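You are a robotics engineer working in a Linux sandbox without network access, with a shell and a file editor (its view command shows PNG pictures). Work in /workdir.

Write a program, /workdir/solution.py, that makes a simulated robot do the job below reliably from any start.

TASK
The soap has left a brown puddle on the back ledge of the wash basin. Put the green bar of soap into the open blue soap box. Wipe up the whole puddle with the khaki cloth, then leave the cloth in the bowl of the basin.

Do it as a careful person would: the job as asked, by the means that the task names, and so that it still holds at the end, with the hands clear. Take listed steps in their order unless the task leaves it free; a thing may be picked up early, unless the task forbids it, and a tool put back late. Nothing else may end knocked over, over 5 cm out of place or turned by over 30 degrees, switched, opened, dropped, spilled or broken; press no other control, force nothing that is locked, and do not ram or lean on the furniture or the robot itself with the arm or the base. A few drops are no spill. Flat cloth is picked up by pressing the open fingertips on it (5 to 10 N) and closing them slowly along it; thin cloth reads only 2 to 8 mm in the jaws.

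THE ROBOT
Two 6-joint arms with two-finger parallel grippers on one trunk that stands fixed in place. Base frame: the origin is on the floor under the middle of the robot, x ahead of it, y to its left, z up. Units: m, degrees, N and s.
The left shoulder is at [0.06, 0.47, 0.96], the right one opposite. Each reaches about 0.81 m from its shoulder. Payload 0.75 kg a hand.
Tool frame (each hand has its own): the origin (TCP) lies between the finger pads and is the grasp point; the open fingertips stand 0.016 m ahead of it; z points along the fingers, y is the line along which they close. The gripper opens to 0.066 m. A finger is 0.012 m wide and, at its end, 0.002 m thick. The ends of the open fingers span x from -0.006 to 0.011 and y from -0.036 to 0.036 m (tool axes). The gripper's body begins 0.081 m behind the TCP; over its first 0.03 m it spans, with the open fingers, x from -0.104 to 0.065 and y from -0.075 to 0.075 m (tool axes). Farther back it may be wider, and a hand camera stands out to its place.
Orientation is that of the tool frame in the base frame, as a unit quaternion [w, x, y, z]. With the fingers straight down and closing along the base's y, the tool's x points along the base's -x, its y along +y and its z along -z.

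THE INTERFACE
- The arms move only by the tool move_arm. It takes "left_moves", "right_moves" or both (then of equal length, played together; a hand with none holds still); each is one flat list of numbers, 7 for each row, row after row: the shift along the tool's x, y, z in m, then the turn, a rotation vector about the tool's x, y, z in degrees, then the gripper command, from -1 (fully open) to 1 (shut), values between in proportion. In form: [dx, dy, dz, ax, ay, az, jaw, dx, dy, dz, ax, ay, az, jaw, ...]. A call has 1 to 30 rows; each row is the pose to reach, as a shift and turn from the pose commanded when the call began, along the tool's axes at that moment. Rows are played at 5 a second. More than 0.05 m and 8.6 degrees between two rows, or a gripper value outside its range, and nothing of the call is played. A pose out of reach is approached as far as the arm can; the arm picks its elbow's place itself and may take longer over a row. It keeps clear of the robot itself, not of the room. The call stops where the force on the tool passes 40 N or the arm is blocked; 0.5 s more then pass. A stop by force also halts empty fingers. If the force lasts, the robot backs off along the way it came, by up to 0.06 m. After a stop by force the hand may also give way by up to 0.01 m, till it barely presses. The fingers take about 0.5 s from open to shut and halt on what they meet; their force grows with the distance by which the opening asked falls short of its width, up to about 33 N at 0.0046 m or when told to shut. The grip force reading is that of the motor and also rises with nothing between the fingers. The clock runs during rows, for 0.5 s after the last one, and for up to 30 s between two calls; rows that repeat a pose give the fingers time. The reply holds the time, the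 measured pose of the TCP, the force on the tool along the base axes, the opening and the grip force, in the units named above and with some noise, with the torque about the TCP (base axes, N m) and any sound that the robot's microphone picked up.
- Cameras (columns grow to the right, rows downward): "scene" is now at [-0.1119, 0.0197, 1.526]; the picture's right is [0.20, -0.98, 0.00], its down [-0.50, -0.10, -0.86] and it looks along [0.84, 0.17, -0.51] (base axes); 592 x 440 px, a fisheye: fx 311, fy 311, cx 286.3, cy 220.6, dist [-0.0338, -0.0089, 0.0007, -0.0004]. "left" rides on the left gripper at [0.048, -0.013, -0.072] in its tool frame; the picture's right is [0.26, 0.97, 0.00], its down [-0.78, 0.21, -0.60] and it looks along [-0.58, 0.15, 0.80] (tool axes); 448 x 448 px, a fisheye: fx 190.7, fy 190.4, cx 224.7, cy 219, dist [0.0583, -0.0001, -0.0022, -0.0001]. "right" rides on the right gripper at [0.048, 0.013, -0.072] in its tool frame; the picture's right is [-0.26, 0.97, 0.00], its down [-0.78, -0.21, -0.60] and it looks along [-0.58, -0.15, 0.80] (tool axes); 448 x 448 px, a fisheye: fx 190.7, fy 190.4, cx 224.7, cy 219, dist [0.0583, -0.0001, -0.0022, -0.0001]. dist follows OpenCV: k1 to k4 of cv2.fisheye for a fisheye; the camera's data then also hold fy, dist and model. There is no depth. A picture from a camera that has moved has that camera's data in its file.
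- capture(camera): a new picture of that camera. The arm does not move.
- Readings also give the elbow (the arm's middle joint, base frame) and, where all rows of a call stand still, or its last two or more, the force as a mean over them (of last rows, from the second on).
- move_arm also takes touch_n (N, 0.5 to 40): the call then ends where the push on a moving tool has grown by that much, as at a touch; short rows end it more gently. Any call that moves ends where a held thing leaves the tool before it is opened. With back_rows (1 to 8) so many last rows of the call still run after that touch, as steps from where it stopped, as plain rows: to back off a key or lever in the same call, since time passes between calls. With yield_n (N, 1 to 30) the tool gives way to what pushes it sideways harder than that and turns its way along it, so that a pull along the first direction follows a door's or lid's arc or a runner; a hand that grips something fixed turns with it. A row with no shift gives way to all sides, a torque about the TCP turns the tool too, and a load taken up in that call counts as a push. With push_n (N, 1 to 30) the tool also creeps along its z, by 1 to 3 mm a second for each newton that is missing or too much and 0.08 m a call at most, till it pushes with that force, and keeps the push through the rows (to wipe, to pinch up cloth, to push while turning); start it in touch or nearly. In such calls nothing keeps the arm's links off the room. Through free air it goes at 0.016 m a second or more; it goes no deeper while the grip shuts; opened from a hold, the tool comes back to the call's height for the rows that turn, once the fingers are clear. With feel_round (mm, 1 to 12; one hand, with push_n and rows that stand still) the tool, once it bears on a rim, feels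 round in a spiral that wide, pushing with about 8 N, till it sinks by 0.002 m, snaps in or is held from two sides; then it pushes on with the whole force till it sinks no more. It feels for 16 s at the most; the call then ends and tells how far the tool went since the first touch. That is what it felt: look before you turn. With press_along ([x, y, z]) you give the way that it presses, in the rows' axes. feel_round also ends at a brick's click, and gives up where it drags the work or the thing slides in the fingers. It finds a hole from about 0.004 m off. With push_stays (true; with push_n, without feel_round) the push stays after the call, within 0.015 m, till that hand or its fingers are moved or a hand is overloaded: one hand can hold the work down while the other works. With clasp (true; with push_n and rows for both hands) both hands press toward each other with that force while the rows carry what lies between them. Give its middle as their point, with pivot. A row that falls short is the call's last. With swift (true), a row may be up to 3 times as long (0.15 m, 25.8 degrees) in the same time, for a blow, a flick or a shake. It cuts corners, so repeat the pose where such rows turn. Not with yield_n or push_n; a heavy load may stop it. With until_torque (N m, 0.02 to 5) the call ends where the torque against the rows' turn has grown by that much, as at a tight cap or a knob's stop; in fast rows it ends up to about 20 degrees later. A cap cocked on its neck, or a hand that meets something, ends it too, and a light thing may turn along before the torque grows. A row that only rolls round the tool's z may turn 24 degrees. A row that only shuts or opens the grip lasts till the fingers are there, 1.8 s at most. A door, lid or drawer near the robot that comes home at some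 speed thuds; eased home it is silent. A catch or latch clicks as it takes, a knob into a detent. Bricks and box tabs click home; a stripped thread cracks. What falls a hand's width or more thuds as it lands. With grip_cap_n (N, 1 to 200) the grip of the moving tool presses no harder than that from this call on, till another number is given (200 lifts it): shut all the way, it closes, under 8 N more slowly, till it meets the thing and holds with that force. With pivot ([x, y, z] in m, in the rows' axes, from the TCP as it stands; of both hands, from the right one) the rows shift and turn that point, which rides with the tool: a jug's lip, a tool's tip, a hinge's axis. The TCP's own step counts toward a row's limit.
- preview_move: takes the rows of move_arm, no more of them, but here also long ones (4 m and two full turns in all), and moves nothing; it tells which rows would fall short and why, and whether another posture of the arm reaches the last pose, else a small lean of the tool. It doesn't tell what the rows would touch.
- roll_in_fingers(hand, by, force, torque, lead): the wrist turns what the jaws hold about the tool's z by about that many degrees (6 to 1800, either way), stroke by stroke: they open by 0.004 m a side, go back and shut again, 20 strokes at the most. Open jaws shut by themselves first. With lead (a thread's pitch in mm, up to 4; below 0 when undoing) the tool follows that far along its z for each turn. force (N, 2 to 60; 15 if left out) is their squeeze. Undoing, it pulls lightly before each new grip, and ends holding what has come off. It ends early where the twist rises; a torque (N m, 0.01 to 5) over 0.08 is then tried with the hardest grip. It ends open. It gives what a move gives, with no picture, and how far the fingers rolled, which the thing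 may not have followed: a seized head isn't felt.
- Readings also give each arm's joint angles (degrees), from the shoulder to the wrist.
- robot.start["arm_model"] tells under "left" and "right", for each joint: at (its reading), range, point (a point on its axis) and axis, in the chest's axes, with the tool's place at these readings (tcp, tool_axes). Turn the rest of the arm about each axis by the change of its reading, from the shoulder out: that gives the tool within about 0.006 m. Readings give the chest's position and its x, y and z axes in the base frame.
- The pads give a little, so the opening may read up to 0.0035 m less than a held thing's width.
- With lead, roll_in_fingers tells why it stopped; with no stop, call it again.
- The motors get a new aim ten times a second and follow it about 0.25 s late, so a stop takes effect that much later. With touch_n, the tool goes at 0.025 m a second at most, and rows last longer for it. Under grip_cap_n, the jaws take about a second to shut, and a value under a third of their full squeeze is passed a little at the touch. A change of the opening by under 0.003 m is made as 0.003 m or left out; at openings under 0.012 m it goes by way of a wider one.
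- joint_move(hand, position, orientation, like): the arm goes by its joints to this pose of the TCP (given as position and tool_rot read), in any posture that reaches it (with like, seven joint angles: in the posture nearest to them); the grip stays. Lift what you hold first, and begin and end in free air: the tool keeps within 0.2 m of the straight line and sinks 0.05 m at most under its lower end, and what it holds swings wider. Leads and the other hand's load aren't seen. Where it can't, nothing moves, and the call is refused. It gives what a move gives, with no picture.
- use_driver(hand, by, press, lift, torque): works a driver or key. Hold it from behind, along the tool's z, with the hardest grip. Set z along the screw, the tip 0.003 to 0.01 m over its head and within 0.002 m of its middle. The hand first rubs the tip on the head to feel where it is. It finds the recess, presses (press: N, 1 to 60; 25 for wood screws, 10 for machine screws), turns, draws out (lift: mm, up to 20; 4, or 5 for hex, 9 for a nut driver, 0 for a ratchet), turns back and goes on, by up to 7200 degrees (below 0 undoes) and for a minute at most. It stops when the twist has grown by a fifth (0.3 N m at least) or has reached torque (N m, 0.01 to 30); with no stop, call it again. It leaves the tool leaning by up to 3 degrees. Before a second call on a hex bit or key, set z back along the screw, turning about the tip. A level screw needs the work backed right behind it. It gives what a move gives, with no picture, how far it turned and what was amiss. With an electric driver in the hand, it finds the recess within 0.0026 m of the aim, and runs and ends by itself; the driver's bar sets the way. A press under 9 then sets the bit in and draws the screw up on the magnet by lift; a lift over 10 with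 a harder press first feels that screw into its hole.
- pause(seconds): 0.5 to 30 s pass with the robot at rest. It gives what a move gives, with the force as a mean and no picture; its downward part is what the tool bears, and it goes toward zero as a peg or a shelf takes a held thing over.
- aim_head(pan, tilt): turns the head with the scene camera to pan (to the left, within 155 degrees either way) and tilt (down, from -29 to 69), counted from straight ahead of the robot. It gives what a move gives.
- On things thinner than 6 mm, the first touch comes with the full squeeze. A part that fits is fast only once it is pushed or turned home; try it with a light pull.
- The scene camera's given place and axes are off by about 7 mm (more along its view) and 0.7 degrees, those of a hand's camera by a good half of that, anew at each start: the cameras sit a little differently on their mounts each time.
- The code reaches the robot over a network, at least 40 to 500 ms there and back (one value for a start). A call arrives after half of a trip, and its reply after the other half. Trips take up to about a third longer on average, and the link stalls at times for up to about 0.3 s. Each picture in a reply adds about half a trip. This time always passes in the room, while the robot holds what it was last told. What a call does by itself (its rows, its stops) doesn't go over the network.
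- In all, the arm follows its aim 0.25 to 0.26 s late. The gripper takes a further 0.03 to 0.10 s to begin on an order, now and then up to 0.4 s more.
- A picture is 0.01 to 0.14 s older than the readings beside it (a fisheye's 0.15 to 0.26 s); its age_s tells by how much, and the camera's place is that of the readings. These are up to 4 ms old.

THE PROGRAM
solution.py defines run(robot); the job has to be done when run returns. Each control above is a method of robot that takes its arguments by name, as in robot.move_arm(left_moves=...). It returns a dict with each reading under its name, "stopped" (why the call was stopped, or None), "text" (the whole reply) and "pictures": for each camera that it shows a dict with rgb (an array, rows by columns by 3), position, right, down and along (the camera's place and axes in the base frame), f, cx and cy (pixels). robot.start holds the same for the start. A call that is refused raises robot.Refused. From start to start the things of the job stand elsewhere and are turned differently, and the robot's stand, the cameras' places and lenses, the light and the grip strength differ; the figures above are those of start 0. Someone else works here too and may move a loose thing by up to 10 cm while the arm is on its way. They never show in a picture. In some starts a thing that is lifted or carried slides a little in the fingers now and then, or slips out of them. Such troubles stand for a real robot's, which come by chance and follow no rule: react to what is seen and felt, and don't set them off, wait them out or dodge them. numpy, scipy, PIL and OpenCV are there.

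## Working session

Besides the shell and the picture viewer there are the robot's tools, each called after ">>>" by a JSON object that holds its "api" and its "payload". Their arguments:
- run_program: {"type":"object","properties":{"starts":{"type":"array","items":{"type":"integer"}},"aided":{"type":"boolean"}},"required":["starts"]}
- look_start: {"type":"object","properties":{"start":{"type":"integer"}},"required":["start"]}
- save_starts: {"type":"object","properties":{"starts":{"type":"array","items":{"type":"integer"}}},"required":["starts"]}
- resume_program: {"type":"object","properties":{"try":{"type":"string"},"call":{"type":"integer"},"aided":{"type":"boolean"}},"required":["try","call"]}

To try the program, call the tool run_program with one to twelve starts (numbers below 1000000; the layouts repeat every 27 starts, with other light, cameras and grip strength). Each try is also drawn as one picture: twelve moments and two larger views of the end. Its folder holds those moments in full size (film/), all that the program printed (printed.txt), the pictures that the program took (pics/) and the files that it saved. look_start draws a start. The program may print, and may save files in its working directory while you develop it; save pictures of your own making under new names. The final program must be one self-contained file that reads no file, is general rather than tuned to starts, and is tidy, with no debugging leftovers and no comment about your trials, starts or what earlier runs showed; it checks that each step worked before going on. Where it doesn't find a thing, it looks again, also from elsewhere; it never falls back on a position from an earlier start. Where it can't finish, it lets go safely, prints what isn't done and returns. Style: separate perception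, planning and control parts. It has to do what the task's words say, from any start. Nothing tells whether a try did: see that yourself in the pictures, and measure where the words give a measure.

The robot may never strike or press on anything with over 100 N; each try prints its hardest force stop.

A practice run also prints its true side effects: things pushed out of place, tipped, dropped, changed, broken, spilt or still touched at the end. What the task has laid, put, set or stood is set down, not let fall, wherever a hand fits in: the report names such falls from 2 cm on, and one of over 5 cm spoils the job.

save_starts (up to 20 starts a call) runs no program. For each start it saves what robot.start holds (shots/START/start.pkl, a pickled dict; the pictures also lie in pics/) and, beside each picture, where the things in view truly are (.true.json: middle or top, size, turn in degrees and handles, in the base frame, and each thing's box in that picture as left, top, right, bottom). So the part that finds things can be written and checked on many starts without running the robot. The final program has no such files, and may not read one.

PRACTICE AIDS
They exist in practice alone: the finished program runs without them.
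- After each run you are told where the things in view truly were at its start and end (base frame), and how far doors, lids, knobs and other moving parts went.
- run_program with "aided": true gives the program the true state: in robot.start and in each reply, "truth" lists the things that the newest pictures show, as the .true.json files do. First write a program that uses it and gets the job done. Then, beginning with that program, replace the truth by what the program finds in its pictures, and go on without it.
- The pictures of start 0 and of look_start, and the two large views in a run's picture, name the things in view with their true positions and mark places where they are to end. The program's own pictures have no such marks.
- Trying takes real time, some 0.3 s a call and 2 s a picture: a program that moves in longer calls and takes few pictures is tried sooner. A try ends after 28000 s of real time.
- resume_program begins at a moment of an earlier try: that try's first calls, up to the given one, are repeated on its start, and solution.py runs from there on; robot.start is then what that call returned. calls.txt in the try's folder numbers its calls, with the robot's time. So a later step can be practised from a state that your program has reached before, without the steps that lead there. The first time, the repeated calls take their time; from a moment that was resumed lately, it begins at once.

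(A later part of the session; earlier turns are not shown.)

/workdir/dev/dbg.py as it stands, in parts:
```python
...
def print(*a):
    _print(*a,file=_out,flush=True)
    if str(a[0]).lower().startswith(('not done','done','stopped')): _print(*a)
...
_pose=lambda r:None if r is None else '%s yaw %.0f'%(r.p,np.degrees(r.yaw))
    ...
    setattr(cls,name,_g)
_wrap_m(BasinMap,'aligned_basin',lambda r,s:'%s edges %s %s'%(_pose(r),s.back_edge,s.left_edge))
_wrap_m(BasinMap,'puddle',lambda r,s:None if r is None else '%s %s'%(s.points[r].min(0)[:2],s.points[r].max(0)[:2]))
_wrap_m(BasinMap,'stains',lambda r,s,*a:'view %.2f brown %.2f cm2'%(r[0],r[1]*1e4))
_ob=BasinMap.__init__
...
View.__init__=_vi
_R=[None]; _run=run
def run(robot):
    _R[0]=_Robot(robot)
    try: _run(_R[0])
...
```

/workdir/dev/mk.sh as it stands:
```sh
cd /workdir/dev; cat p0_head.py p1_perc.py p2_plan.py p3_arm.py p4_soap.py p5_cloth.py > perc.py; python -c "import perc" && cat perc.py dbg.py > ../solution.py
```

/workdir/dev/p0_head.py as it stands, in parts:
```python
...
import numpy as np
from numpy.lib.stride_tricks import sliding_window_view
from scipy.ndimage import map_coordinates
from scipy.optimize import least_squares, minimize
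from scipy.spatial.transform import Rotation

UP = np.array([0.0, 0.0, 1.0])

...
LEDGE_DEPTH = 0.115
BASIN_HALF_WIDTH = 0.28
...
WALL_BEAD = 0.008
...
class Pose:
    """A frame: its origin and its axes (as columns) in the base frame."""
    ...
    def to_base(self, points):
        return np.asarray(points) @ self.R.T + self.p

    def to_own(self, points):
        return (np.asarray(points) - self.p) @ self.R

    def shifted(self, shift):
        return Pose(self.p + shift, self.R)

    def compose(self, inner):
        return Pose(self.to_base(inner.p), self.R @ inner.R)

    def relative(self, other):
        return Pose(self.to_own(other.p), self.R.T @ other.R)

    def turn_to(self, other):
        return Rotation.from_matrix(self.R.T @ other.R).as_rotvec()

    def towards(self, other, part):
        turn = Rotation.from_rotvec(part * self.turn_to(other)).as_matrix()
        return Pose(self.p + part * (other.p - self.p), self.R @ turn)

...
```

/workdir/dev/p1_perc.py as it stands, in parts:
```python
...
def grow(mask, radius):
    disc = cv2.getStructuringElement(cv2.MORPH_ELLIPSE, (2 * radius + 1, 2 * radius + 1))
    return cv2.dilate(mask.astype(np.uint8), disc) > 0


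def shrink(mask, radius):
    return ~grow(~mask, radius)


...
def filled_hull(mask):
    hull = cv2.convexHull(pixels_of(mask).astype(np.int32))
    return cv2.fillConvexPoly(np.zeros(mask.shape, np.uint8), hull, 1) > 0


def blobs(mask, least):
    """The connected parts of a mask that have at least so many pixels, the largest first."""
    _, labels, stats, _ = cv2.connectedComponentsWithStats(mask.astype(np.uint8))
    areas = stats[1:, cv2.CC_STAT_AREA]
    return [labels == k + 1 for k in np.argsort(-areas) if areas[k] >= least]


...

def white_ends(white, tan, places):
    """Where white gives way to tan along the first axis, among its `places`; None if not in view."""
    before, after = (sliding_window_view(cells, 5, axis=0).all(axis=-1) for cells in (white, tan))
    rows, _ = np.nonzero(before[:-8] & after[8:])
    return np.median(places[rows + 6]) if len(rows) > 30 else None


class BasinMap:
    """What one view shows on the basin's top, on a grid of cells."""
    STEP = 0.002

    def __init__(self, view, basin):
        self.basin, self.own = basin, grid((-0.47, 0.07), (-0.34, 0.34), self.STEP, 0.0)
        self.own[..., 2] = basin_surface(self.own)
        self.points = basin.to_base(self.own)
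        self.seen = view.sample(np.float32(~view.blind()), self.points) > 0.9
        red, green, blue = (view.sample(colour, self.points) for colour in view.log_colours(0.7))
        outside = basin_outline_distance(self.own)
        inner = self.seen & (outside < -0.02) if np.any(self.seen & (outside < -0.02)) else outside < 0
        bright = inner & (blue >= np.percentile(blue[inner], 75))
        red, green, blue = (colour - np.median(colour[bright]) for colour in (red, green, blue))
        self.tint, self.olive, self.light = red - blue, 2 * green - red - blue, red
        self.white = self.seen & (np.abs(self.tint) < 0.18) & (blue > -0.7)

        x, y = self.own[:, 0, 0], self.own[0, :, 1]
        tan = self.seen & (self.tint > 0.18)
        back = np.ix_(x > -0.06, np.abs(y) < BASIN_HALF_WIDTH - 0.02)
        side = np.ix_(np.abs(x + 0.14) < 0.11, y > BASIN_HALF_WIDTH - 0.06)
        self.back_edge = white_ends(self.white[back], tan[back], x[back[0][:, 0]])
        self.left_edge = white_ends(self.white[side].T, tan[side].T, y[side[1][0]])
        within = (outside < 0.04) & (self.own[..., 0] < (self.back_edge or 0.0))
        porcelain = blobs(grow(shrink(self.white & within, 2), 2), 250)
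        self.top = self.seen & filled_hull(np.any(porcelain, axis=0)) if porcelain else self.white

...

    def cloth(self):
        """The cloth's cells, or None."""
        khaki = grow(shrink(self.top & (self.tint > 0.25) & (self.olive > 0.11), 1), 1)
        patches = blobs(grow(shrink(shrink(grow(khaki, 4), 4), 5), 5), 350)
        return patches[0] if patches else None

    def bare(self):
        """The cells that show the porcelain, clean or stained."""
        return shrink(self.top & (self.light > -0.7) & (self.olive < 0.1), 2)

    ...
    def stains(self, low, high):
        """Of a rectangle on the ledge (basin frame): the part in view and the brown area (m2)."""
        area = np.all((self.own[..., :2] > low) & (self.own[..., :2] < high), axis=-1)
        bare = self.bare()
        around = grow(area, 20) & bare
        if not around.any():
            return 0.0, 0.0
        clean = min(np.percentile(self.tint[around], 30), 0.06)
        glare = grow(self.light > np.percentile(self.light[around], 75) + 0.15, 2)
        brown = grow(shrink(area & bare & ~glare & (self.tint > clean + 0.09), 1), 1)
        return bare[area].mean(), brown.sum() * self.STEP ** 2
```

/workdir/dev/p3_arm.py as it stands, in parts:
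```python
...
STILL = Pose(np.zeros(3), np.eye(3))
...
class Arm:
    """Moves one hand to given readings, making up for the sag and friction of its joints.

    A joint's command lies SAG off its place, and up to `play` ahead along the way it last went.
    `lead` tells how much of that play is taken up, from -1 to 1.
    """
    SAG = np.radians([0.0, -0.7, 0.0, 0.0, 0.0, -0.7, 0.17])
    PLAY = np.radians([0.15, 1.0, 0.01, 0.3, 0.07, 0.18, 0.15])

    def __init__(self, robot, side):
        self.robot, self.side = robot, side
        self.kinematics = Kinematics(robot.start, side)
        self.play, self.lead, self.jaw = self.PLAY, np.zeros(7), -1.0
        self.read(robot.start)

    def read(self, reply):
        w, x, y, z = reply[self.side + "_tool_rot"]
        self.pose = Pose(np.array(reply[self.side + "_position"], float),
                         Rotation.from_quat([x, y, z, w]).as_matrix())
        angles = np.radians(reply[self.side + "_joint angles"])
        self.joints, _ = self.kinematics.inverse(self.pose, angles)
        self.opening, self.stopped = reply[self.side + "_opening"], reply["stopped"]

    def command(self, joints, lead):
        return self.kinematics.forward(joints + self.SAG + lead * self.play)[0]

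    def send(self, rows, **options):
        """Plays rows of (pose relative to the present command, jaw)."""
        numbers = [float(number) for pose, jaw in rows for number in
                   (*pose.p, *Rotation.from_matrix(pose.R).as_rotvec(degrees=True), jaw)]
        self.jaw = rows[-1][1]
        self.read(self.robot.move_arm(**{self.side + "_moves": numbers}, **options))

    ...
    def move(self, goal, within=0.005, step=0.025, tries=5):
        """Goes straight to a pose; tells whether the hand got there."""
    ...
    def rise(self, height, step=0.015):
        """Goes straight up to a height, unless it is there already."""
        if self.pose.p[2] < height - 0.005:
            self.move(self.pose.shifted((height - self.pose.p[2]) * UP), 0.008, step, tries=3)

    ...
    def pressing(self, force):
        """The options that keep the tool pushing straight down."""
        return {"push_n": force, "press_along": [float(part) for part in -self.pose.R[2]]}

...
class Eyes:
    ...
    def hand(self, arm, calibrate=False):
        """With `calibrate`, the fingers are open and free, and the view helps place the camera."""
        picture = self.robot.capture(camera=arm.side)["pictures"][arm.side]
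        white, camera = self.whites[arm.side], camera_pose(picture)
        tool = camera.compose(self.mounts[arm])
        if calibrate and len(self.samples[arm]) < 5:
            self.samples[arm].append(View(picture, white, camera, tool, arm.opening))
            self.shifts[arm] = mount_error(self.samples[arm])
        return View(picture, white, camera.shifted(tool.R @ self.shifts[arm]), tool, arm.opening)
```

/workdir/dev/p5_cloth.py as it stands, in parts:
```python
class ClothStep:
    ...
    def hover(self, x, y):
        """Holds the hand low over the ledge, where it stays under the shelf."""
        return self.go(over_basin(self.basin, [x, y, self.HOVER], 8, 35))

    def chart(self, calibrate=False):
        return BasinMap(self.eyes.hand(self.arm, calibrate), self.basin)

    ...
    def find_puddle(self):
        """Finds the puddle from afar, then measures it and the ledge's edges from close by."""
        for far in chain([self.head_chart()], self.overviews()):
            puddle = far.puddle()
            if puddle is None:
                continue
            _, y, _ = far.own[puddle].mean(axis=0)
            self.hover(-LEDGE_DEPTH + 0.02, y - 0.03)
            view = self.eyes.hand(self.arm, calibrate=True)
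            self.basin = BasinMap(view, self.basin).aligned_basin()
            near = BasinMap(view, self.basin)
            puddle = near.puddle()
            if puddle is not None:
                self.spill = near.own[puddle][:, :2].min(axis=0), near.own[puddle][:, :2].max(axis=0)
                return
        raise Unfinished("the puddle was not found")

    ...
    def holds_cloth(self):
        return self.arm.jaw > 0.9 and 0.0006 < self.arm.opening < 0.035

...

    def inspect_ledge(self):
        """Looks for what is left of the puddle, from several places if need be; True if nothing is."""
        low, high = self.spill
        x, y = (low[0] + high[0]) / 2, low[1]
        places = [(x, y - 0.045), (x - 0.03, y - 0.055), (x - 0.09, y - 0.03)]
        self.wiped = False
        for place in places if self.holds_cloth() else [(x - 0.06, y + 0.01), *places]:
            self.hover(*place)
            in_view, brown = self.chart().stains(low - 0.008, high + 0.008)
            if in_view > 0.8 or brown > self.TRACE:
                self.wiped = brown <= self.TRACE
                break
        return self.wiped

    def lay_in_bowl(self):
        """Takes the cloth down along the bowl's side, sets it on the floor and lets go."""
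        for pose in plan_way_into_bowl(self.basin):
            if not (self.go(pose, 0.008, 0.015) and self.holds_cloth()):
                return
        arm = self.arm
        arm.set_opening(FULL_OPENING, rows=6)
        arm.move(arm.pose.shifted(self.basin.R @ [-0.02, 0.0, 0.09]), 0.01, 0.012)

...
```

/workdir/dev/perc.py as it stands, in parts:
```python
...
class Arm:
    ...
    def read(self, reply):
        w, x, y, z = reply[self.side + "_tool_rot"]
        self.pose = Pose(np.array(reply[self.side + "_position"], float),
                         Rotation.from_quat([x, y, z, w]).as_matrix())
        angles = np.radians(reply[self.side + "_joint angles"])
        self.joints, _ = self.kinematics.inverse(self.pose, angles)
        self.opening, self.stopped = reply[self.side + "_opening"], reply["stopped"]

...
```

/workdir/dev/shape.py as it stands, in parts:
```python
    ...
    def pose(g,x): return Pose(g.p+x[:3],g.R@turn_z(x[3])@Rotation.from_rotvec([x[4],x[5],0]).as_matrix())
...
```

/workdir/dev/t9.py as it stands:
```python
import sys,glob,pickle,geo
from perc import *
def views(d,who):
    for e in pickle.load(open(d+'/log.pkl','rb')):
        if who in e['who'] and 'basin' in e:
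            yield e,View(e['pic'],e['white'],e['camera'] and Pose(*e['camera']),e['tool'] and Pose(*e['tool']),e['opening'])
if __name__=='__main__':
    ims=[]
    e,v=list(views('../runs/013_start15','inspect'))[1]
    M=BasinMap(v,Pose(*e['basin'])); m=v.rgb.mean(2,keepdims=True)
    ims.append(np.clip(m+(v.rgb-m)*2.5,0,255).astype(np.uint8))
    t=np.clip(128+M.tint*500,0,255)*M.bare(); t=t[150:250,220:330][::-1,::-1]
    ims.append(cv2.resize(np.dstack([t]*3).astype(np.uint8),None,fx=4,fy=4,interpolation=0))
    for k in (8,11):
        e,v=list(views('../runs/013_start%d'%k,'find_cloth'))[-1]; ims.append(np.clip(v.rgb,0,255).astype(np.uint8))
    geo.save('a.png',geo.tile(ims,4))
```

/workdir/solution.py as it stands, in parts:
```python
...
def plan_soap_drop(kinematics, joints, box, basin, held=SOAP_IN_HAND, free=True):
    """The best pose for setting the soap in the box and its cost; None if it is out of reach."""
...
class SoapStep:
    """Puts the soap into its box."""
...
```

View /workdir/dev/a.png

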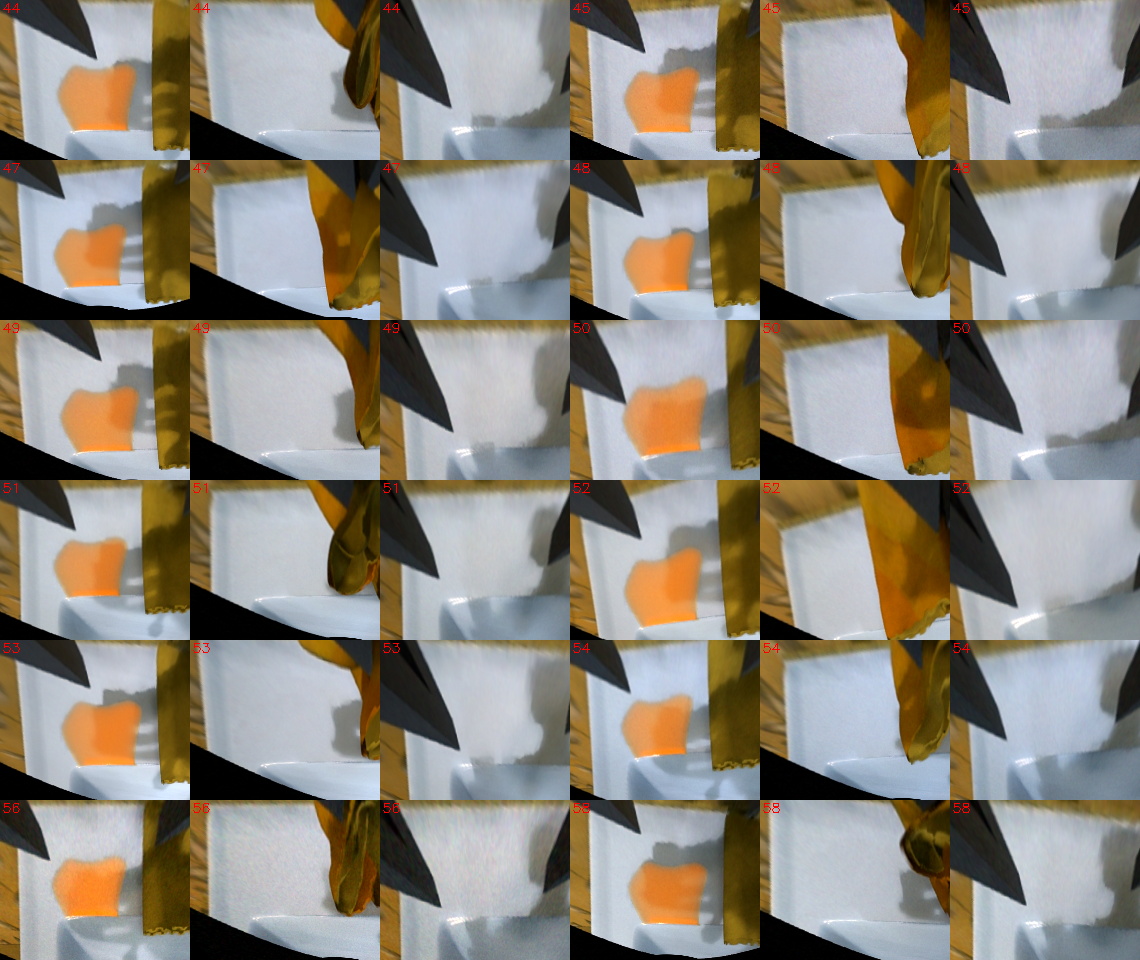

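```bash
cd /workdir/dev; f(){ grep -v "mount_e" $1 | sed -E 's/ +/ /g; s/soap\[[^]]*\] [^ ]* (cloth.*top [0-9.]*) box.*/\1/; s/move\/travel //' | cut -c1-140; }; f ../runs/014_start52/dbg.txt | sed -n '/find_puddle/,$p' | grep -v plan_route; echo; grep -v "mount_e" ../runs/014_start45/dbg.txt | sed -E 's/ +/ /g; s/cloth.*top [0-9.]* //; s/move\/travel //' | cut -c1-140 | sed -n '/take\/set_op/,/release/p' | head -24
```

```text
 39 run/find_puddle/hand cap right cloth[0.671, -0.247, 0.854] top 0.863
 aligned_basin -> [ 0.7541 -0.3431 0.85 ] yaw 1 edges 4.440892098500626e-16 0.2740000000000005
 puddle -> [ 0.6142 -0.1746] [ 0.691 -0.1028]
 40 find_cloth/chart/hand cap right cloth[0.671, -0.247, 0.854] top 0.863
 41 53.3 pinch/set_opening r n 3 p[ 0.6633 -0.1672 0.8967] o0.0580 F[-23 -13 -2] 
 plan_pinch -> [ 0.6584 -0.2368 0.8694] yaw 176 z [ 0.56 -0.04 -0.83] clear 0.014 cloth [ 0.6179 -0.3817] [ 0.7583 -0.1932] 202
 42 55.1 r n 5 p[ 0.6571 -0.2383 0.8957] o0.0580 F[25 14 -2] 
 43 56.0 r n 2 p[ 0.6603 -0.236 0.9034] o0.0580 F[ 3 -1 -7] 
 44 pinch/chart/hand cap right cloth[0.671, -0.247, 0.854] top 0.863
 plan_pinch -> [ 0.6701 -0.2206 0.8694] yaw 176 z [ 0.56 -0.04 -0.83] clear 0.026 cloth [ 0.6075 -0.3333] [ 0.729 -0.1778] 158
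 45 57.4 r n 2 p[ 0.6705 -0.222 0.9068] o0.0580 F[-23 -12 -1] 
 46 58.4 r n 2 p[ 0.6701 -0.2197 0.9007] o0.0580 F[-25 -13 -2] 
 47 pinch/chart/hand cap right cloth[0.671, -0.247, 0.854] top 0.863
 plan_pinch -> [ 0.6702 -0.2246 0.8694] yaw 176 z [ 0.56 -0.04 -0.83] clear 0.023 cloth [ 0.6037 -0.3481] [ 0.7307 -0.1837] 174
 48 60.2 r n 4 p[ 0.6701 -0.2226 0.8872] o0.0580 F[27 14 -2] 
 49 61.9 r n 6 p[ 0.6728 -0.2235 0.8785] o0.0578 F[-5 -2 6] 
 50 64.5 pinch/press r n10 p[ 0.6733 -0.2233 0.8788] o0.0580 F[ 1 2 11] {'push_n': 7} 
 51 75.6 pinch/set_opening r n18 p[ 0.676 -0.225 0.8758] o0.0000 F[ 8 4 13] {'push_n': 7} 
 52 77.4 r n 6 p[ 0.6747 -0.2254 0.8871] o0.0000 F[ 0 0 -7] 
 53 78.6 r n 3 p[ 0.6738 -0.2253 0.8965] o0.0000 F[26 11 -2] 
 54 81.1 find_cloth/set_opening r n 6 p[ 0.6729 -0.2252 0.8983] o0.0580 F[-2 -3 -7] 
 55 find_cloth/chart/hand cap right cloth[0.681, -0.222, 0.854] top 0.864
 56 82.4 pinch/set_opening r n 3 p[ 0.6729 -0.2252 0.8983] o0.0580 F[-2 -2 -7] 
 plan_pinch -> [ 0.6659 -0.2086 0.8694] yaw 176 z [ 0.56 -0.04 -0.83] clear 0.037 cloth [ 0.6133 -0.3011] [ 0.7268 -0.1537] 149
 57 83.5 r n 2 p[ 0.668 -0.2075 0.9007] o0.0580 F[-23 -14 0] 
 58 pinch/chart/hand cap right cloth[0.681, -0.222, 0.854] top 0.864
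 plan_pinch -> [ 0.6659 -0.2086 0.8694] yaw 176 z [ 0.56 -0.04 -0.83] clear 0.037 cloth [ 0.6152 -0.31 ] [ 0.7305 -0.1557] 150
 59 85.1 r n 3 p[ 0.6646 -0.2077 0.8864] o0.0580 F[5 2 5] 
 60 86.5 r n 4 p[ 0.6657 -0.209 0.8789] o0.0578 F[-18 -10 6] 
 61 89.0 pinch/press r n10 p[ 0.6692 -0.2079 0.8787] o0.0580 F[ 2 2 11] {'push_n': 7} 
 62 98.4 pinch/set_opening r n18 p[ 0.6718 -0.2097 0.8763] o0.0032 F[ 0 1 12] {'push_n': 7} 
 63 100.1 r n 6 p[ 0.6681 -0.2106 0.8858] o0.0029 F[-5 -4 -6] 
 64 101.3 r n 3 p[ 0.6699 -0.2095 0.895 ] o0.0029 F[21 11 -4] 
 65 103.5 r n 8 p[ 0.6562 -0.1987 0.8921] o0.0029 F[22 13 -3] 
 66 105.2 r n 6 p[ 0.6546 -0.2001 0.879 ] o0.0029 F[2 2 7] 
 67 106.8 wipe/press r n 5 p[ 0.6556 -0.1997 0.8756] o0.0029 F[2 1 8] {'push_n': 5} 
 68 109.7 wipe/slide r n12 p[ 0.6554 -0.0969 0.8749] o0.0029 F[-16 -15 9] {'push_n': 5} 
 69 112.9 wipe/slide r n13 p[ 0.6715 -0.1986 0.8729] o0.0029 F[14 12 10] {'push_n': 5} 
 70 115.8 wipe/slide r n12 p[ 0.6671 -0.0981 0.8746] o0.0029 F[-16 -15 9] {'push_n': 5} 
 71 118.8 wipe/slide r n12 p[ 0.6564 -0.199 0.8729] o0.0029 F[13 12 10] {'push_n': 5} 
 72 121.7 wipe/slide r n12 p[ 0.6501 -0.0981 0.8744] o0.0029 F[-14 -14 10] {'push_n': 5} 
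 73 124.7 wipe/slide r n12 p[ 0.6562 -0.1992 0.873 ] o0.0029 F[14 12 10] {'push_n': 5} 
 74 126.4 r n 6 p[ 0.6546 -0.2094 0.8807] o0.0029 F[ 1 1 -9] 
 75 127.8 r n 4 p[ 0.6553 -0.1988 0.9007] o0.0029 F[ 2 1 -7] 
 76 129.1 r n 4 p[ 0.6552 -0.2183 0.9094] o0.0029 F[-20 -10 -1] 
 77 130.1 r n 2 p[ 0.6545 -0.2204 0.9022] o0.0029 F[-6 -2 4] 
 78 inspect_ledge/chart/hand cap right cloth[0.675, -0.221, 0.866] top 0.898
 stains -> view 0.71 brown 0.00 cm2
 79 131.3 r n 3 p[ 0.625 -0.2295 0.8972] o0.0029 F[21 9 -4] 
 80 inspect_ledge/chart/hand cap right cloth[0.653, -0.231, 0.865] top 0.893
 stains -> view 0.77 brown 0.00 cm2
 81 133.0 r n 5 p[ 0.5628 -0.2078 0.9038] o0.0029 F[18 10 -3] 
 82 inspect_ledge/chart/hand cap right cloth[0.594, -0.22, 0.862] top 0.899
 stains -> view 0.42 brown 0.00 cm2
 83 135.5 r n 9 p[ 0.6528 -0.2025 0.887 ] o0.0029 F[-15 -6 4] 
 84 136.9 r n 4 p[ 0.6575 -0.2003 0.8791] o0.0029 F[-10 -6 7] 
 85 138.5 wipe/press r n 5 p[ 0.6585 -0.1995 0.8778] o0.0029 F[-4 -3 9] {'push_n': 5} 
 86 141.4 wipe/slide r n12 p[ 0.6538 -0.0921 0.8784] o0.0029 F[-15 -15 9] {'push_n': 5} 
 87 144.6 wipe/slide r n13 p[ 0.6719 -0.1995 0.8764] o0.0029 F[15 11 10] {'push_n': 5} 
 88 147.7 wipe/slide r n13 p[ 0.6666 -0.0973 0.8782] o0.0029 F[-16 -15 8] {'push_n': 5} 
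 89 150.7 wipe/slide r n12 p[ 0.6563 -0.1997 0.8762] o0.0029 F[14 11 11] {'push_n': 5} 
 90 153.8 wipe/slide r n13 p[ 0.6492 -0.0972 0.8778] o0.0029 F[-14 -14 10] {'push_n': 5} 
 91 157.0 wipe/slide r n13 p[ 0.6565 -0.1994 0.8761] o0.0029 F[13 11 10] {'push_n': 5} 
 92 158.7 r n 6 p[ 0.6524 -0.2097 0.8848] o0.0029 F[ 1 2 -10] 
 93 159.9 r n 3 p[ 0.6573 -0.2028 0.8998] o0.0027 F[ 5 2 -6] 
 94 161.3 r n 4 p[ 0.6558 -0.2181 0.9028] o0.0027 F[-20 -11 -1] 
 95 inspect_ledge/chart/hand cap right cloth[0.658, -0.22, 0.865] top 0.903
 stains -> view 0.69 brown 0.00 cm2
 96 162.5 r n 3 p[ 0.6235 -0.2303 0.9032] o0.0027 F[21 10 -2] 
 97 inspect_ledge/chart/hand cap right cloth[0.642, -0.228, 0.865] top 0.902
 stains -> view 0.69 brown 0.00 cm2
 98 164.2 r n 5 p[ 0.5648 -0.2074 0.9033] o0.0027 F[17 10 -3] 
 99 inspect_ledge/chart/hand cap right cloth[0.574, -0.223, 0.844] top 0.914
 stains -> view 0.56 brown 0.00 cm2
100 166.7 r n 9 p[ 0.6531 -0.2013 0.8877] o0.0027 F[-18 -8 2] 
101 168.0 r n 4 p[ 0.6575 -0.1995 0.8799] o0.0029 F[0 0 8] 
102 169.6 wipe/press r n 5 p[ 0.6584 -0.1991 0.8779] o0.0029 F[2 3 9] {'push_n': 5} 
103 172.5 wipe/slide r n12 p[ 0.6552 -0.0972 0.8756] o0.0029 F[-15 -14 9] {'push_n': 5} 
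104 175.7 wipe/slide r n13 p[ 0.6722 -0.2003 0.8737] o0.0029 F[14 11 10] {'push_n': 5} 
105 179.0 wipe/slide r n13 p[ 0.6663 -0.0951 0.8753] o0.0029 F[-14 -13 10] {'push_n': 5} 
106 182.2 wipe/slide r n13 p[ 0.6567 -0.2021 0.8738] o0.0029 F[14 11 10] {'push_n': 5} 
107 185.3 wipe/slide r n13 p[ 0.6491 -0.096 0.8753] o0.0029 F[-14 -15 9] {'push_n': 5} 
108 188.5 wipe/slide r n13 p[ 0.6564 -0.2012 0.8737] o0.0029 F[13 11 10] {'push_n': 5} 
109 190.2 r n 6 p[ 0.654 -0.2103 0.885 ] o0.0027 F[ 0 2 -9] 
110 191.4 r n 3 p[ 0.6564 -0.2007 0.9013] o0.0027 F[ 8 3 -6] 
111 192.7 r n 4 p[ 0.6543 -0.2196 0.9052] o0.0027 F[-12 -7 0] 
112 inspect_ledge/chart/hand cap right cloth[0.632, -0.221, 0.858] top 0.904
 stains -> view 0.87 brown 0.00 cm2
113 194.8 r n 7 p[ 0.5825 -0.2251 0.88 ] o0.0027 F[18 8 -4] 
114 197.4 r n10 p[ 0.4927 -0.2966 0.8391] o0.0027 F[14 8 -6] 
115 199.5 r n 8 p[ 0.4908 -0.3929 0.821 ] o0.0027 F[14 5 -7] 
116 201.1 r n 5 p[ 0.4935 -0.3651 0.8001] o0.0027 F[-9 -4 5] 
117 208.2 lay_in_bowl/set_opening r n 8 p[ 0.4948 -0.364 0.8002] o0.0655 F[-12 -4 4] 
118 210.8 r n10 p[ 0.4753 -0.3644 0.8917] o0.0655 F[ 2 0 -10] 
119 find_cloth/chart/hand cap right cloth[0.513, -0.355, 0.773] top 0.802
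 lies_in_bowl -> True [-0.2356 -0.0158 -0.0883]
120 214.1 r n13 p[ 0.5914 -0.1657 0.8946] o0.0655 F[-14 -12 1] 
121 215.2 r n 3 p[ 0.5924 -0.1657 0.899 ] o0.0655 F[-1 0 -8] 
122 inspect_ledge/chart/hand cap right cloth[0.513, -0.355, 0.773] top 0.802
 stains -> view 0.87 brown 0.00 cm2
123 217.5 r n 8 p[ 0.4738 -0.169 0.9247] o0.0655 F[13 11 -3] 
124 218.8 r n 4 p[ 0.4722 -0.1673 0.98 ] o0.0655 F[ 3 1 -9] 
125 222.4 r n15 p[ 0.3111 -0.4411 1.0833] o0.0655 F[ 2 2 -8] 
Done.

 14 19.1 take/set_opening l n10 p[0.4199 0.1268 0.7115] o0.0461 F[-5 4 5] 
 15 21.0 l n 6 p[0.418 0.1285 0.7448] o0.0467 F[ 12 -12 -9] 
 16 22.1 l n15 p[0.4188 0.1281 0.7458] o0.0000 F[ 4 -4 -1] stopped in row 1 (left hand): the held thing left the tool; the commanded pose is
 17 24.2 withdraw/set_opening l n 6 p[0.4187 0.1286 0.7458] o0.0658 F[ 1 -1 1] 
 18 26.2 l n 7 p[0.4181 0.129 0.8205] o0.0658 F[ 0 0 -9] 
 19 28.0 l n 5 p[0.4922 0.1275 0.8541] o0.0658 F[-20 15 0] 
 20 survey/look_down/hand cap left soap[0.419, 0.124, 0.701] -152.0/0 box[0.519, 0.1, 0.699] -90.0/0
 find_body -> soap [0.4082 0.1211 0.7061] yaw -152 tool [ 76.9 34.9 147.7]
 find_body -> box [0.508 0.0961 0.6998] yaw 91 tool [ 1.4 -34.9 154.2]
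 21 30.5 l n 6 p[0.4126 0.122 0.7725] o0.0658 F[ 15 -14 -8] 
 22 run/take/hand cap left soap[0.419, 0.124, 0.701] -152.0/0 box[0.519, 0.1, 0.699] -90.0/0
 find_body -> soap [0.4135 0.1253 0.7 ] yaw -151 tool [-2.7 2.6 72.5]
 23 32.8 l n 5 p[0.4193 0.1279 0.7411] o0.0658 F[-12 10 5] 
 24 run/take/hand cap left soap[0.419, 0.124, 0.701] -152.0/0 box[0.519, 0.1, 0.699] -90.0/0
 find_body -> soap [0.4153 0.1264 0.7008] yaw -150 tool [ 4.4 0.6 40.2]
 25 34.8 l n 5 p[0.4197 0.1281 0.7117] o0.0658 F[-11 10 6] 
 26 run/take/hand cap left soap[0.419, 0.124, 0.701] -152.0/0 box[0.519, 0.1, 0.699] -90.0/0
 find_body -> soap [0.4171 0.1275 0.7006] yaw -150 tool [ 2.5 0.5 11.3]
 27 38.1 take/set_opening l n10 p[0.4198 0.1282 0.711 ] o0.0458 F[-8 8 6] 
 28 40.0 l n 6 p[0.4186 0.1304 0.7456] o0.0458 F[ 11 -11 -10] 
 29 43.7 l n15 p[0.5075 0.1005 0.7523] o0.0454 F[-19 15 3] 
 30 run/carry/hand cap left soap[0.507, 0.095, 0.742] -91.0/12 box[0.519, 0.1, 0.699] -90.0/0
 find_body -> box [0.5172 0.1007 0.6989] yaw 92 tool [-4.2 -5.4 54.3]
 find_body -> soap [0.5081 0.0981 0.7391] yaw -90 tool [ 1.3 0.4 13.8]
```

```bash
cd /workdir/dev; cat > t11.py <<'E'
from t9 import *
import re
def roll(M,v):
    x,y=M.own[:,0,0],M.own[0,:,1]; tan=M.seen&(M.tint>0.18)
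    back=np.ix_(x>-0.06,np.abs(y)<0.26)
    b,a=(sliding_window_view(c,5,axis=0).all(-1) for c in (M.white[back],tan[back]))
    r,c=np.nonzero(b[:-8]&a[8:]); X,Y=x[back[0][:,0]][r+6],y[back[1][0]][c]
    from scipy.stats import siegelslopes
    s,i=siegelslopes(X,Y); cam=M.basin.to_own(v.camera.p)
    n=np.cross([s,1,0],np.array([i,0,0])-cam)
    return np.degrees(np.arctan(s)),np.degrees(np.arctan(n[1]/n[2])),len(r),np.ptp(Y),np.median(np.abs(X-s*Y-i))*1000
R=[]
for d in sorted(sum([glob.glob('../runs/%s_*'%a) for a in sys.argv[1].split(',')],[])):
    e,v=[(e,v) for e,v in views(d,'find_puddle') if e['tool']][0]
    M=BasinMap(v,Pose(*e['basin'])); m=re.search(r'pinch/set_opening +r n18 p\[.* ([\d.]+) *\] o([\d.]+)',open(d+'/dbg.txt').read())
    R.append((roll(M,v),d.split('start')[-1],m.group(1),m.group(2),np.degrees(M.basin.yaw)))
for r in sorted(R,key=lambda r:r[0][1]): print('%3s z %s o %s yaw %.0f'%r[1:],'slope %.1f roll %.1f n %d span %.2f res %.1f'%r[0])
E
python t11.py 011,012,013,014
```

```text
 16 z 0.8694 o 0.0023 yaw 0 slope 10.5 roll -5.4 n 250 span 0.24 res 2.0
  6 z 0.8711 o 0.0027 yaw 0 slope 10.1 roll -5.2 n 252 span 0.25 res 2.0
 58 z 0.8722 o 0.0071 yaw 0 slope 5.7 roll -2.9 n 229 span 0.23 res 2.0
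 53 z 0.8728 o 0.0058 yaw -2 slope 3.3 roll -1.6 n 233 span 0.26 res 2.1
 13 z 0.8717 o 0.0070 yaw 0 slope 2.8 roll -1.3 n 216 span 0.23 res 2.1
  3 z 0.872 o 0.0072 yaw 0 slope 2.5 roll -1.2 n 235 span 0.24 res 2.1
 10 z 0.8724 o 0.0055 yaw 0 slope 2.1 roll -0.9 n 293 span 0.41 res 2.1
 15 z 0.8711 o 0.0073 yaw 1 slope 1.3 roll -0.7 n 250 span 0.25 res 2.1
 44 z 0.8751 o 0.0056 yaw 1 slope 0.6 roll -0.3 n 230 span 0.42 res 2.1
  9 z 0.8728 o 0.0086 yaw 0 slope -0.0 roll -0.0 n 397 span 0.45 res 2.0
 56 z 0.8715 o 0.0059 yaw 0 slope -0.5 roll 0.2 n 339 span 0.45 res 2.0
 49 z 0.8733 o 0.0071 yaw 0 slope -0.7 roll 0.3 n 192 span 0.23 res 2.0
 51 z 0.8705 o 0.0070 yaw 0 slope -1.9 roll 0.9 n 334 span 0.44 res 2.1
  1 z 0.8713 o 0.0066 yaw 0 slope -3.0 roll 1.3 n 330 span 0.46 res 2.2
 12 z 0.8699 o 0.0063 yaw 0 slope -4.5 roll 1.9 n 407 span 0.52 res 2.0
 45 z 0.8751 o 0.0083 yaw 2 slope -4.2 roll 1.9 n 282 span 0.28 res 2.2
  5 z 0.8758 o 0.0084 yaw 0 slope -5.7 roll 2.2 n 266 span 0.49 res 2.0
 47 z 0.8721 o 0.0025 yaw 1 slope -5.5 roll 2.8 n 257 span 0.26 res 2.1
 48 z 0.8708 o 0.0071 yaw 0 slope -6.5 roll 3.0 n 320 span 0.48 res 2.0
 54 z 0.872 o 0.0070 yaw 0 slope -7.8 roll 3.3 n 271 span 0.27 res 2.2
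  8 z 0.8771 o 0.0019 yaw 0 slope -9.5 roll 3.6 n 180 span 0.24 res 2.5
 50 z 0.8749 o 0.0017 yaw 1 slope -9.5 roll 3.7 n 261 span 0.29 res 2.3
 11 z 0.8736 o 0.0017 yaw 0 slope -9.9 roll 4.1 n 235 span 0.26 res 2.6
 19 z 0.8738 o 0.0019 yaw 0 slope -16.3 roll 6.0 n 210 span 0.25 res 2.6
 52 z 0.8758 o 0.0000 yaw 1 slope -15.3 roll 6.9 n 201 span 0.28 res 2.5
```

```bash
cd /workdir/dev; cp -r /workdir/dev /workdir/dev_bak1; python - <<'E'
p=open('p0_head.py').read()
p=p.replace('from numpy.lib.stride_tricks import sliding_window_view\n','')
p=p.replace('import Rotation\n','import Rotation\nfrom scipy.stats import siegelslopes\n')
open('p0_head.py','w').write(p)

p=open('p1_perc.py').read()
a=p.index('def white_ends'); b=p.index('class BasinMap')
p=p[:a]+p[b:]
a=p.index('        x, y = self.own[:, 0, 0]'); b=p.index('    def cloth(self)')
p=p[:a]+'''        x, y = self.own[..., 0], self.own[..., 1]
        self.back = self.edge(0, (x > -0.06) & (np.abs(y) < BASIN_HALF_WIDTH - 0.02))
        self.left = self.edge(1, (np.abs(x + 0.14) < 0.11) & (y > BASIN_HALF_WIDTH - 0.06))
        within = (outside < 0.04) & (x < (0.0 if self.back is None else np.median(self.back[:, 0])))
        porcelain = blobs(grow(shrink(self.white & within, 2), 2), 250)
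        self.top = self.seen & filled_hull(np.any(porcelain, axis=0)) if porcelain else self.white

    def edge(self, axis, zone):
        """The places in a zone where white gives way to tan along an axis; None if too few."""
        tan = self.seen & (self.tint > 0.18)
        for step in range(2, 7):
            zone = zone & np.roll(self.white, step, axis) & np.roll(tan, -step, axis)
        return self.own[zone] if zone.sum() > 30 else None

    def camera_roll(self):
        """The turn (rotation vector) by which the camera must be off for the wall to run askew."""
        if self.back is None or np.ptp(self.back[:, 1]) < 0.1:
            return np.zeros(3)
        slope, x = siegelslopes(self.back[:, 0], self.back[:, 1])
        normal = np.cross([slope, 1.0, 0.0], [x, 0.0, 0.0] - self.viewpoint)
        return self.basin.R[:, 0] * np.clip(normal[1] / normal[2], -0.14, 0.14)

    def aligned_basin(self):
        """The basin's frame, shifted to the edges in view; less so to the far, slanting back one."""
        x = 0.0 if self.back is None else 0.75 * (np.median(self.back[:, 0]) - WALL_BEAD)
        y = 0.0 if self.left is None else np.median(self.left[:, 1]) - BASIN_HALF_WIDTH
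        return self.basin.shifted(self.basin.R @ [x, y, 0.0])

'''+p[b:]
p=p.replace('''        self.points = basin.to_base(self.own)
''','''        self.points, self.viewpoint = basin.to_base(self.own), basin.to_own(view.camera.p)
''')
p=p.replace('"""Of a rectangle on the ledge (basin frame): the part in view and the brown area (m2)."""','"""Of a rectangle on the ledge (basin frame): which cells show, and the brown area (m2)."""')
p=p.replace('            return 0.0, 0.0\n        clean','            return bare[area], 0.0\n        clean').replace('return bare[area].mean(), brown','return bare[area], brown')
open('p1_perc.py','w').write(p)

p=open('p3_arm.py').read()
p=p.replace('''    `lead` tells how much of that play is taken up, from -1 to 1.
''','''    `lead` tells how much of that play is taken up, from -1 to 1. `twist` is how the hand is
    known to be turned from its reading; `pose` and all goals have it included.
''')
p=p.replace('''        self.read(robot.start)
''','''        self.twist = STILL
        self.read(robot.start)
''')
p=p.replace('''Rotation.from_quat([x, y, z, w]).as_matrix())''','''Rotation.from_quat([x, y, z, w]).as_matrix() @ self.twist.R)''')
p=p.replace('''    def command(self''','''    def note_turn(self, turn):
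        """Takes note that the hand truly stands turned by a rotation vector from its pose."""
        more = Pose(np.zeros(3), Rotation.from_rotvec(turn @ self.pose.R).as_matrix())
        self.twist, self.pose = self.twist.compose(more), self.pose.compose(more)
        self.kinematics.tool = self.kinematics.tool.compose(more)

    def command(self''')
p=p.replace('''        numbers = [float(number) for pose, jaw in rows for number in
                   (*pose.p, *Rotation.from_matrix(pose.R).as_rotvec(degrees=True), jaw)]
''','''        numbers = [float(number) for pose, jaw in rows for number in
                   (*self.twist.R @ pose.p, *self.twist.R @ np.degrees(STILL.turn_to(pose)), jaw)]
''')
p=p.replace('''        return {"push_n": force, "press_along": [float(part) for part in -self.pose.R[2]]}''','''        return {"push_n": force, "press_along": (self.twist.R @ -self.pose.R[2]).tolist()}''')
p=p.replace('''        tool = camera.compose(self.mounts[arm])
''','''        reading = camera.compose(self.mounts[arm])
        tool = reading.compose(arm.twist)
        camera = tool.compose(reading.relative(camera))
''')
open('p3_arm.py','w').write(p)

p=open('p5_cloth.py').read()
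p=p.replace('''            self.hover(-LEDGE_DEPTH + 0.02, y - 0.03)
            view''','''            self.hover(-LEDGE_DEPTH + 0.02, y - 0.03)
            self.arm.note_turn(self.chart(calibrate=True).camera_roll())
            self.hover(-LEDGE_DEPTH + 0.02, y - 0.03)
            view''')
p=p.replace('"""Finds the puddle from afar, then measures it and the ledge\'s edges from close by."""','"""Finds the puddle from afar; from close by, levels the hand and measures the ledge."""')
a=p.index('    def inspect_ledge'); b=p.index('    def lay_in_bowl')
p=p[:a]+'''    def inspect_ledge(self):
        """Looks at the puddle's place till nearly all of it has been seen; True if it is clean."""
        low, high = self.spill
        x, y = (low[0] + high[0]) / 2, low[1]
        beside, before = [(x, y - 0.045), (x - 0.03, y - 0.055)], [(x - 0.06, y + 0.01)]
        seen = False
        for place in beside if self.holds_cloth() else before + beside:
            self.hover(*place)
            in_view, brown = self.chart().stains(low - 0.008, high + 0.008)
            seen = seen | in_view
            if brown > self.TRACE or seen.mean() > 0.82:
                break
        self.wiped = brown <= self.TRACE and seen.mean() > 0.4
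        return self.wiped

'''+p[b:]
open('p5_cloth.py','w').write(p)

p=open('dbg.py').read()
p=p.replace("lambda r,s:'%s edges %s %s'%(_pose(r),s.back_edge,s.left_edge))","lambda r,s:'%s edges %s %s roll now %.1f'%(_pose(r),s.back is not None,s.left is not None,np.degrees(_cr(s)[0])))\n_cr=BasinMap.camera_roll\n_wrap_m(BasinMap,'camera_roll',lambda r,s:np.degrees(r).round(1))")
p=p.replace("'view %.2f brown %.2f cm2'%(r[0],","'view %.2f brown %.2f cm2'%(r[0].mean(),")
p=p.replace('''_R=[None]; _run=run''','''HACK=''
#HACK
_R=[None]; _run=run''')
open('dbg.py','w').write(p)
E
cat > hack_soap.py <<'E'
# lets the soap go part-way on its first carry
_carry=SoapStep.carry; _once=[]
def _hc(s):
    if _once: return _carry(s)
    _once.append(1); arm=s.arm
    f=[0.45,0.6,0.75,0.9][int(abs(_R[0].start['right_position'][0])*1e4)%4]
    drop,_=plan_soap_drop(arm.kinematics,arm.joints,s.box,s.basin)
    arm.rise(drop.p[2]+0.036,step=0.012)
    arm.move(arm.pose.towards(drop.shifted(0.036*UP),f),0.01,0.018)
    arm.send([(STILL,-1.0)]*3); arm.send([(STILL,1.0)]*3); print('HACK dropped at',f)
    return False
SoapStep.carry=_hc
E
cat > mkh.sh <<'E'
cd /workdir/dev; sh mk.sh; python - "$@" <<'P'
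import sys
s=open('../solution.py').read()
open('../solution.py','w').write(s.replace('#HACK\n',''.join(open(f).read() for f in sys.argv[1:])))
P
E
sh mkh.sh hack_soap.py; python - <<'E'
from t9 import *
for k in ('014_start52','013_start16','013_start9'):
    e,v=[(e,v) for e,v in views('../runs/'+k,'find_puddle') if e['tool']][0]
    M=BasinMap(v,Pose(*e['basin'])); r=M.camera_roll(); R=Rotation.from_rotvec(r).as_matrix()
    v.camera=Pose(v.tool.p+R@(v.camera.p-v.tool.p),R@v.camera.R); v.tool=Pose(v.tool.p,R@v.tool.R)
    M2=BasinMap(v,Pose(*e['basin'])); print(np.degrees(r).round(1),np.degrees(M2.camera_roll()).round(1),M.aligned_basin().p,M2.aligned_basin().p)
E
```

```text
[6.4 0.1 0. ] [1.3 0.  0. ] [ 0.75110609 -0.34315616  0.85      ] [ 0.75822099 -0.32102862  0.85      ]
[-5.5 -0.  -0. ] [-0. -0. -0.] [ 0.67331742 -0.34940213  0.85      ] [ 0.67331742 -0.36340213  0.85      ]
[-0. -0. -0.] [-0. -0. -0.] [ 0.74045644 -0.34251595  0.85      ] [ 0.74045644 -0.34251595  0.85      ]
```

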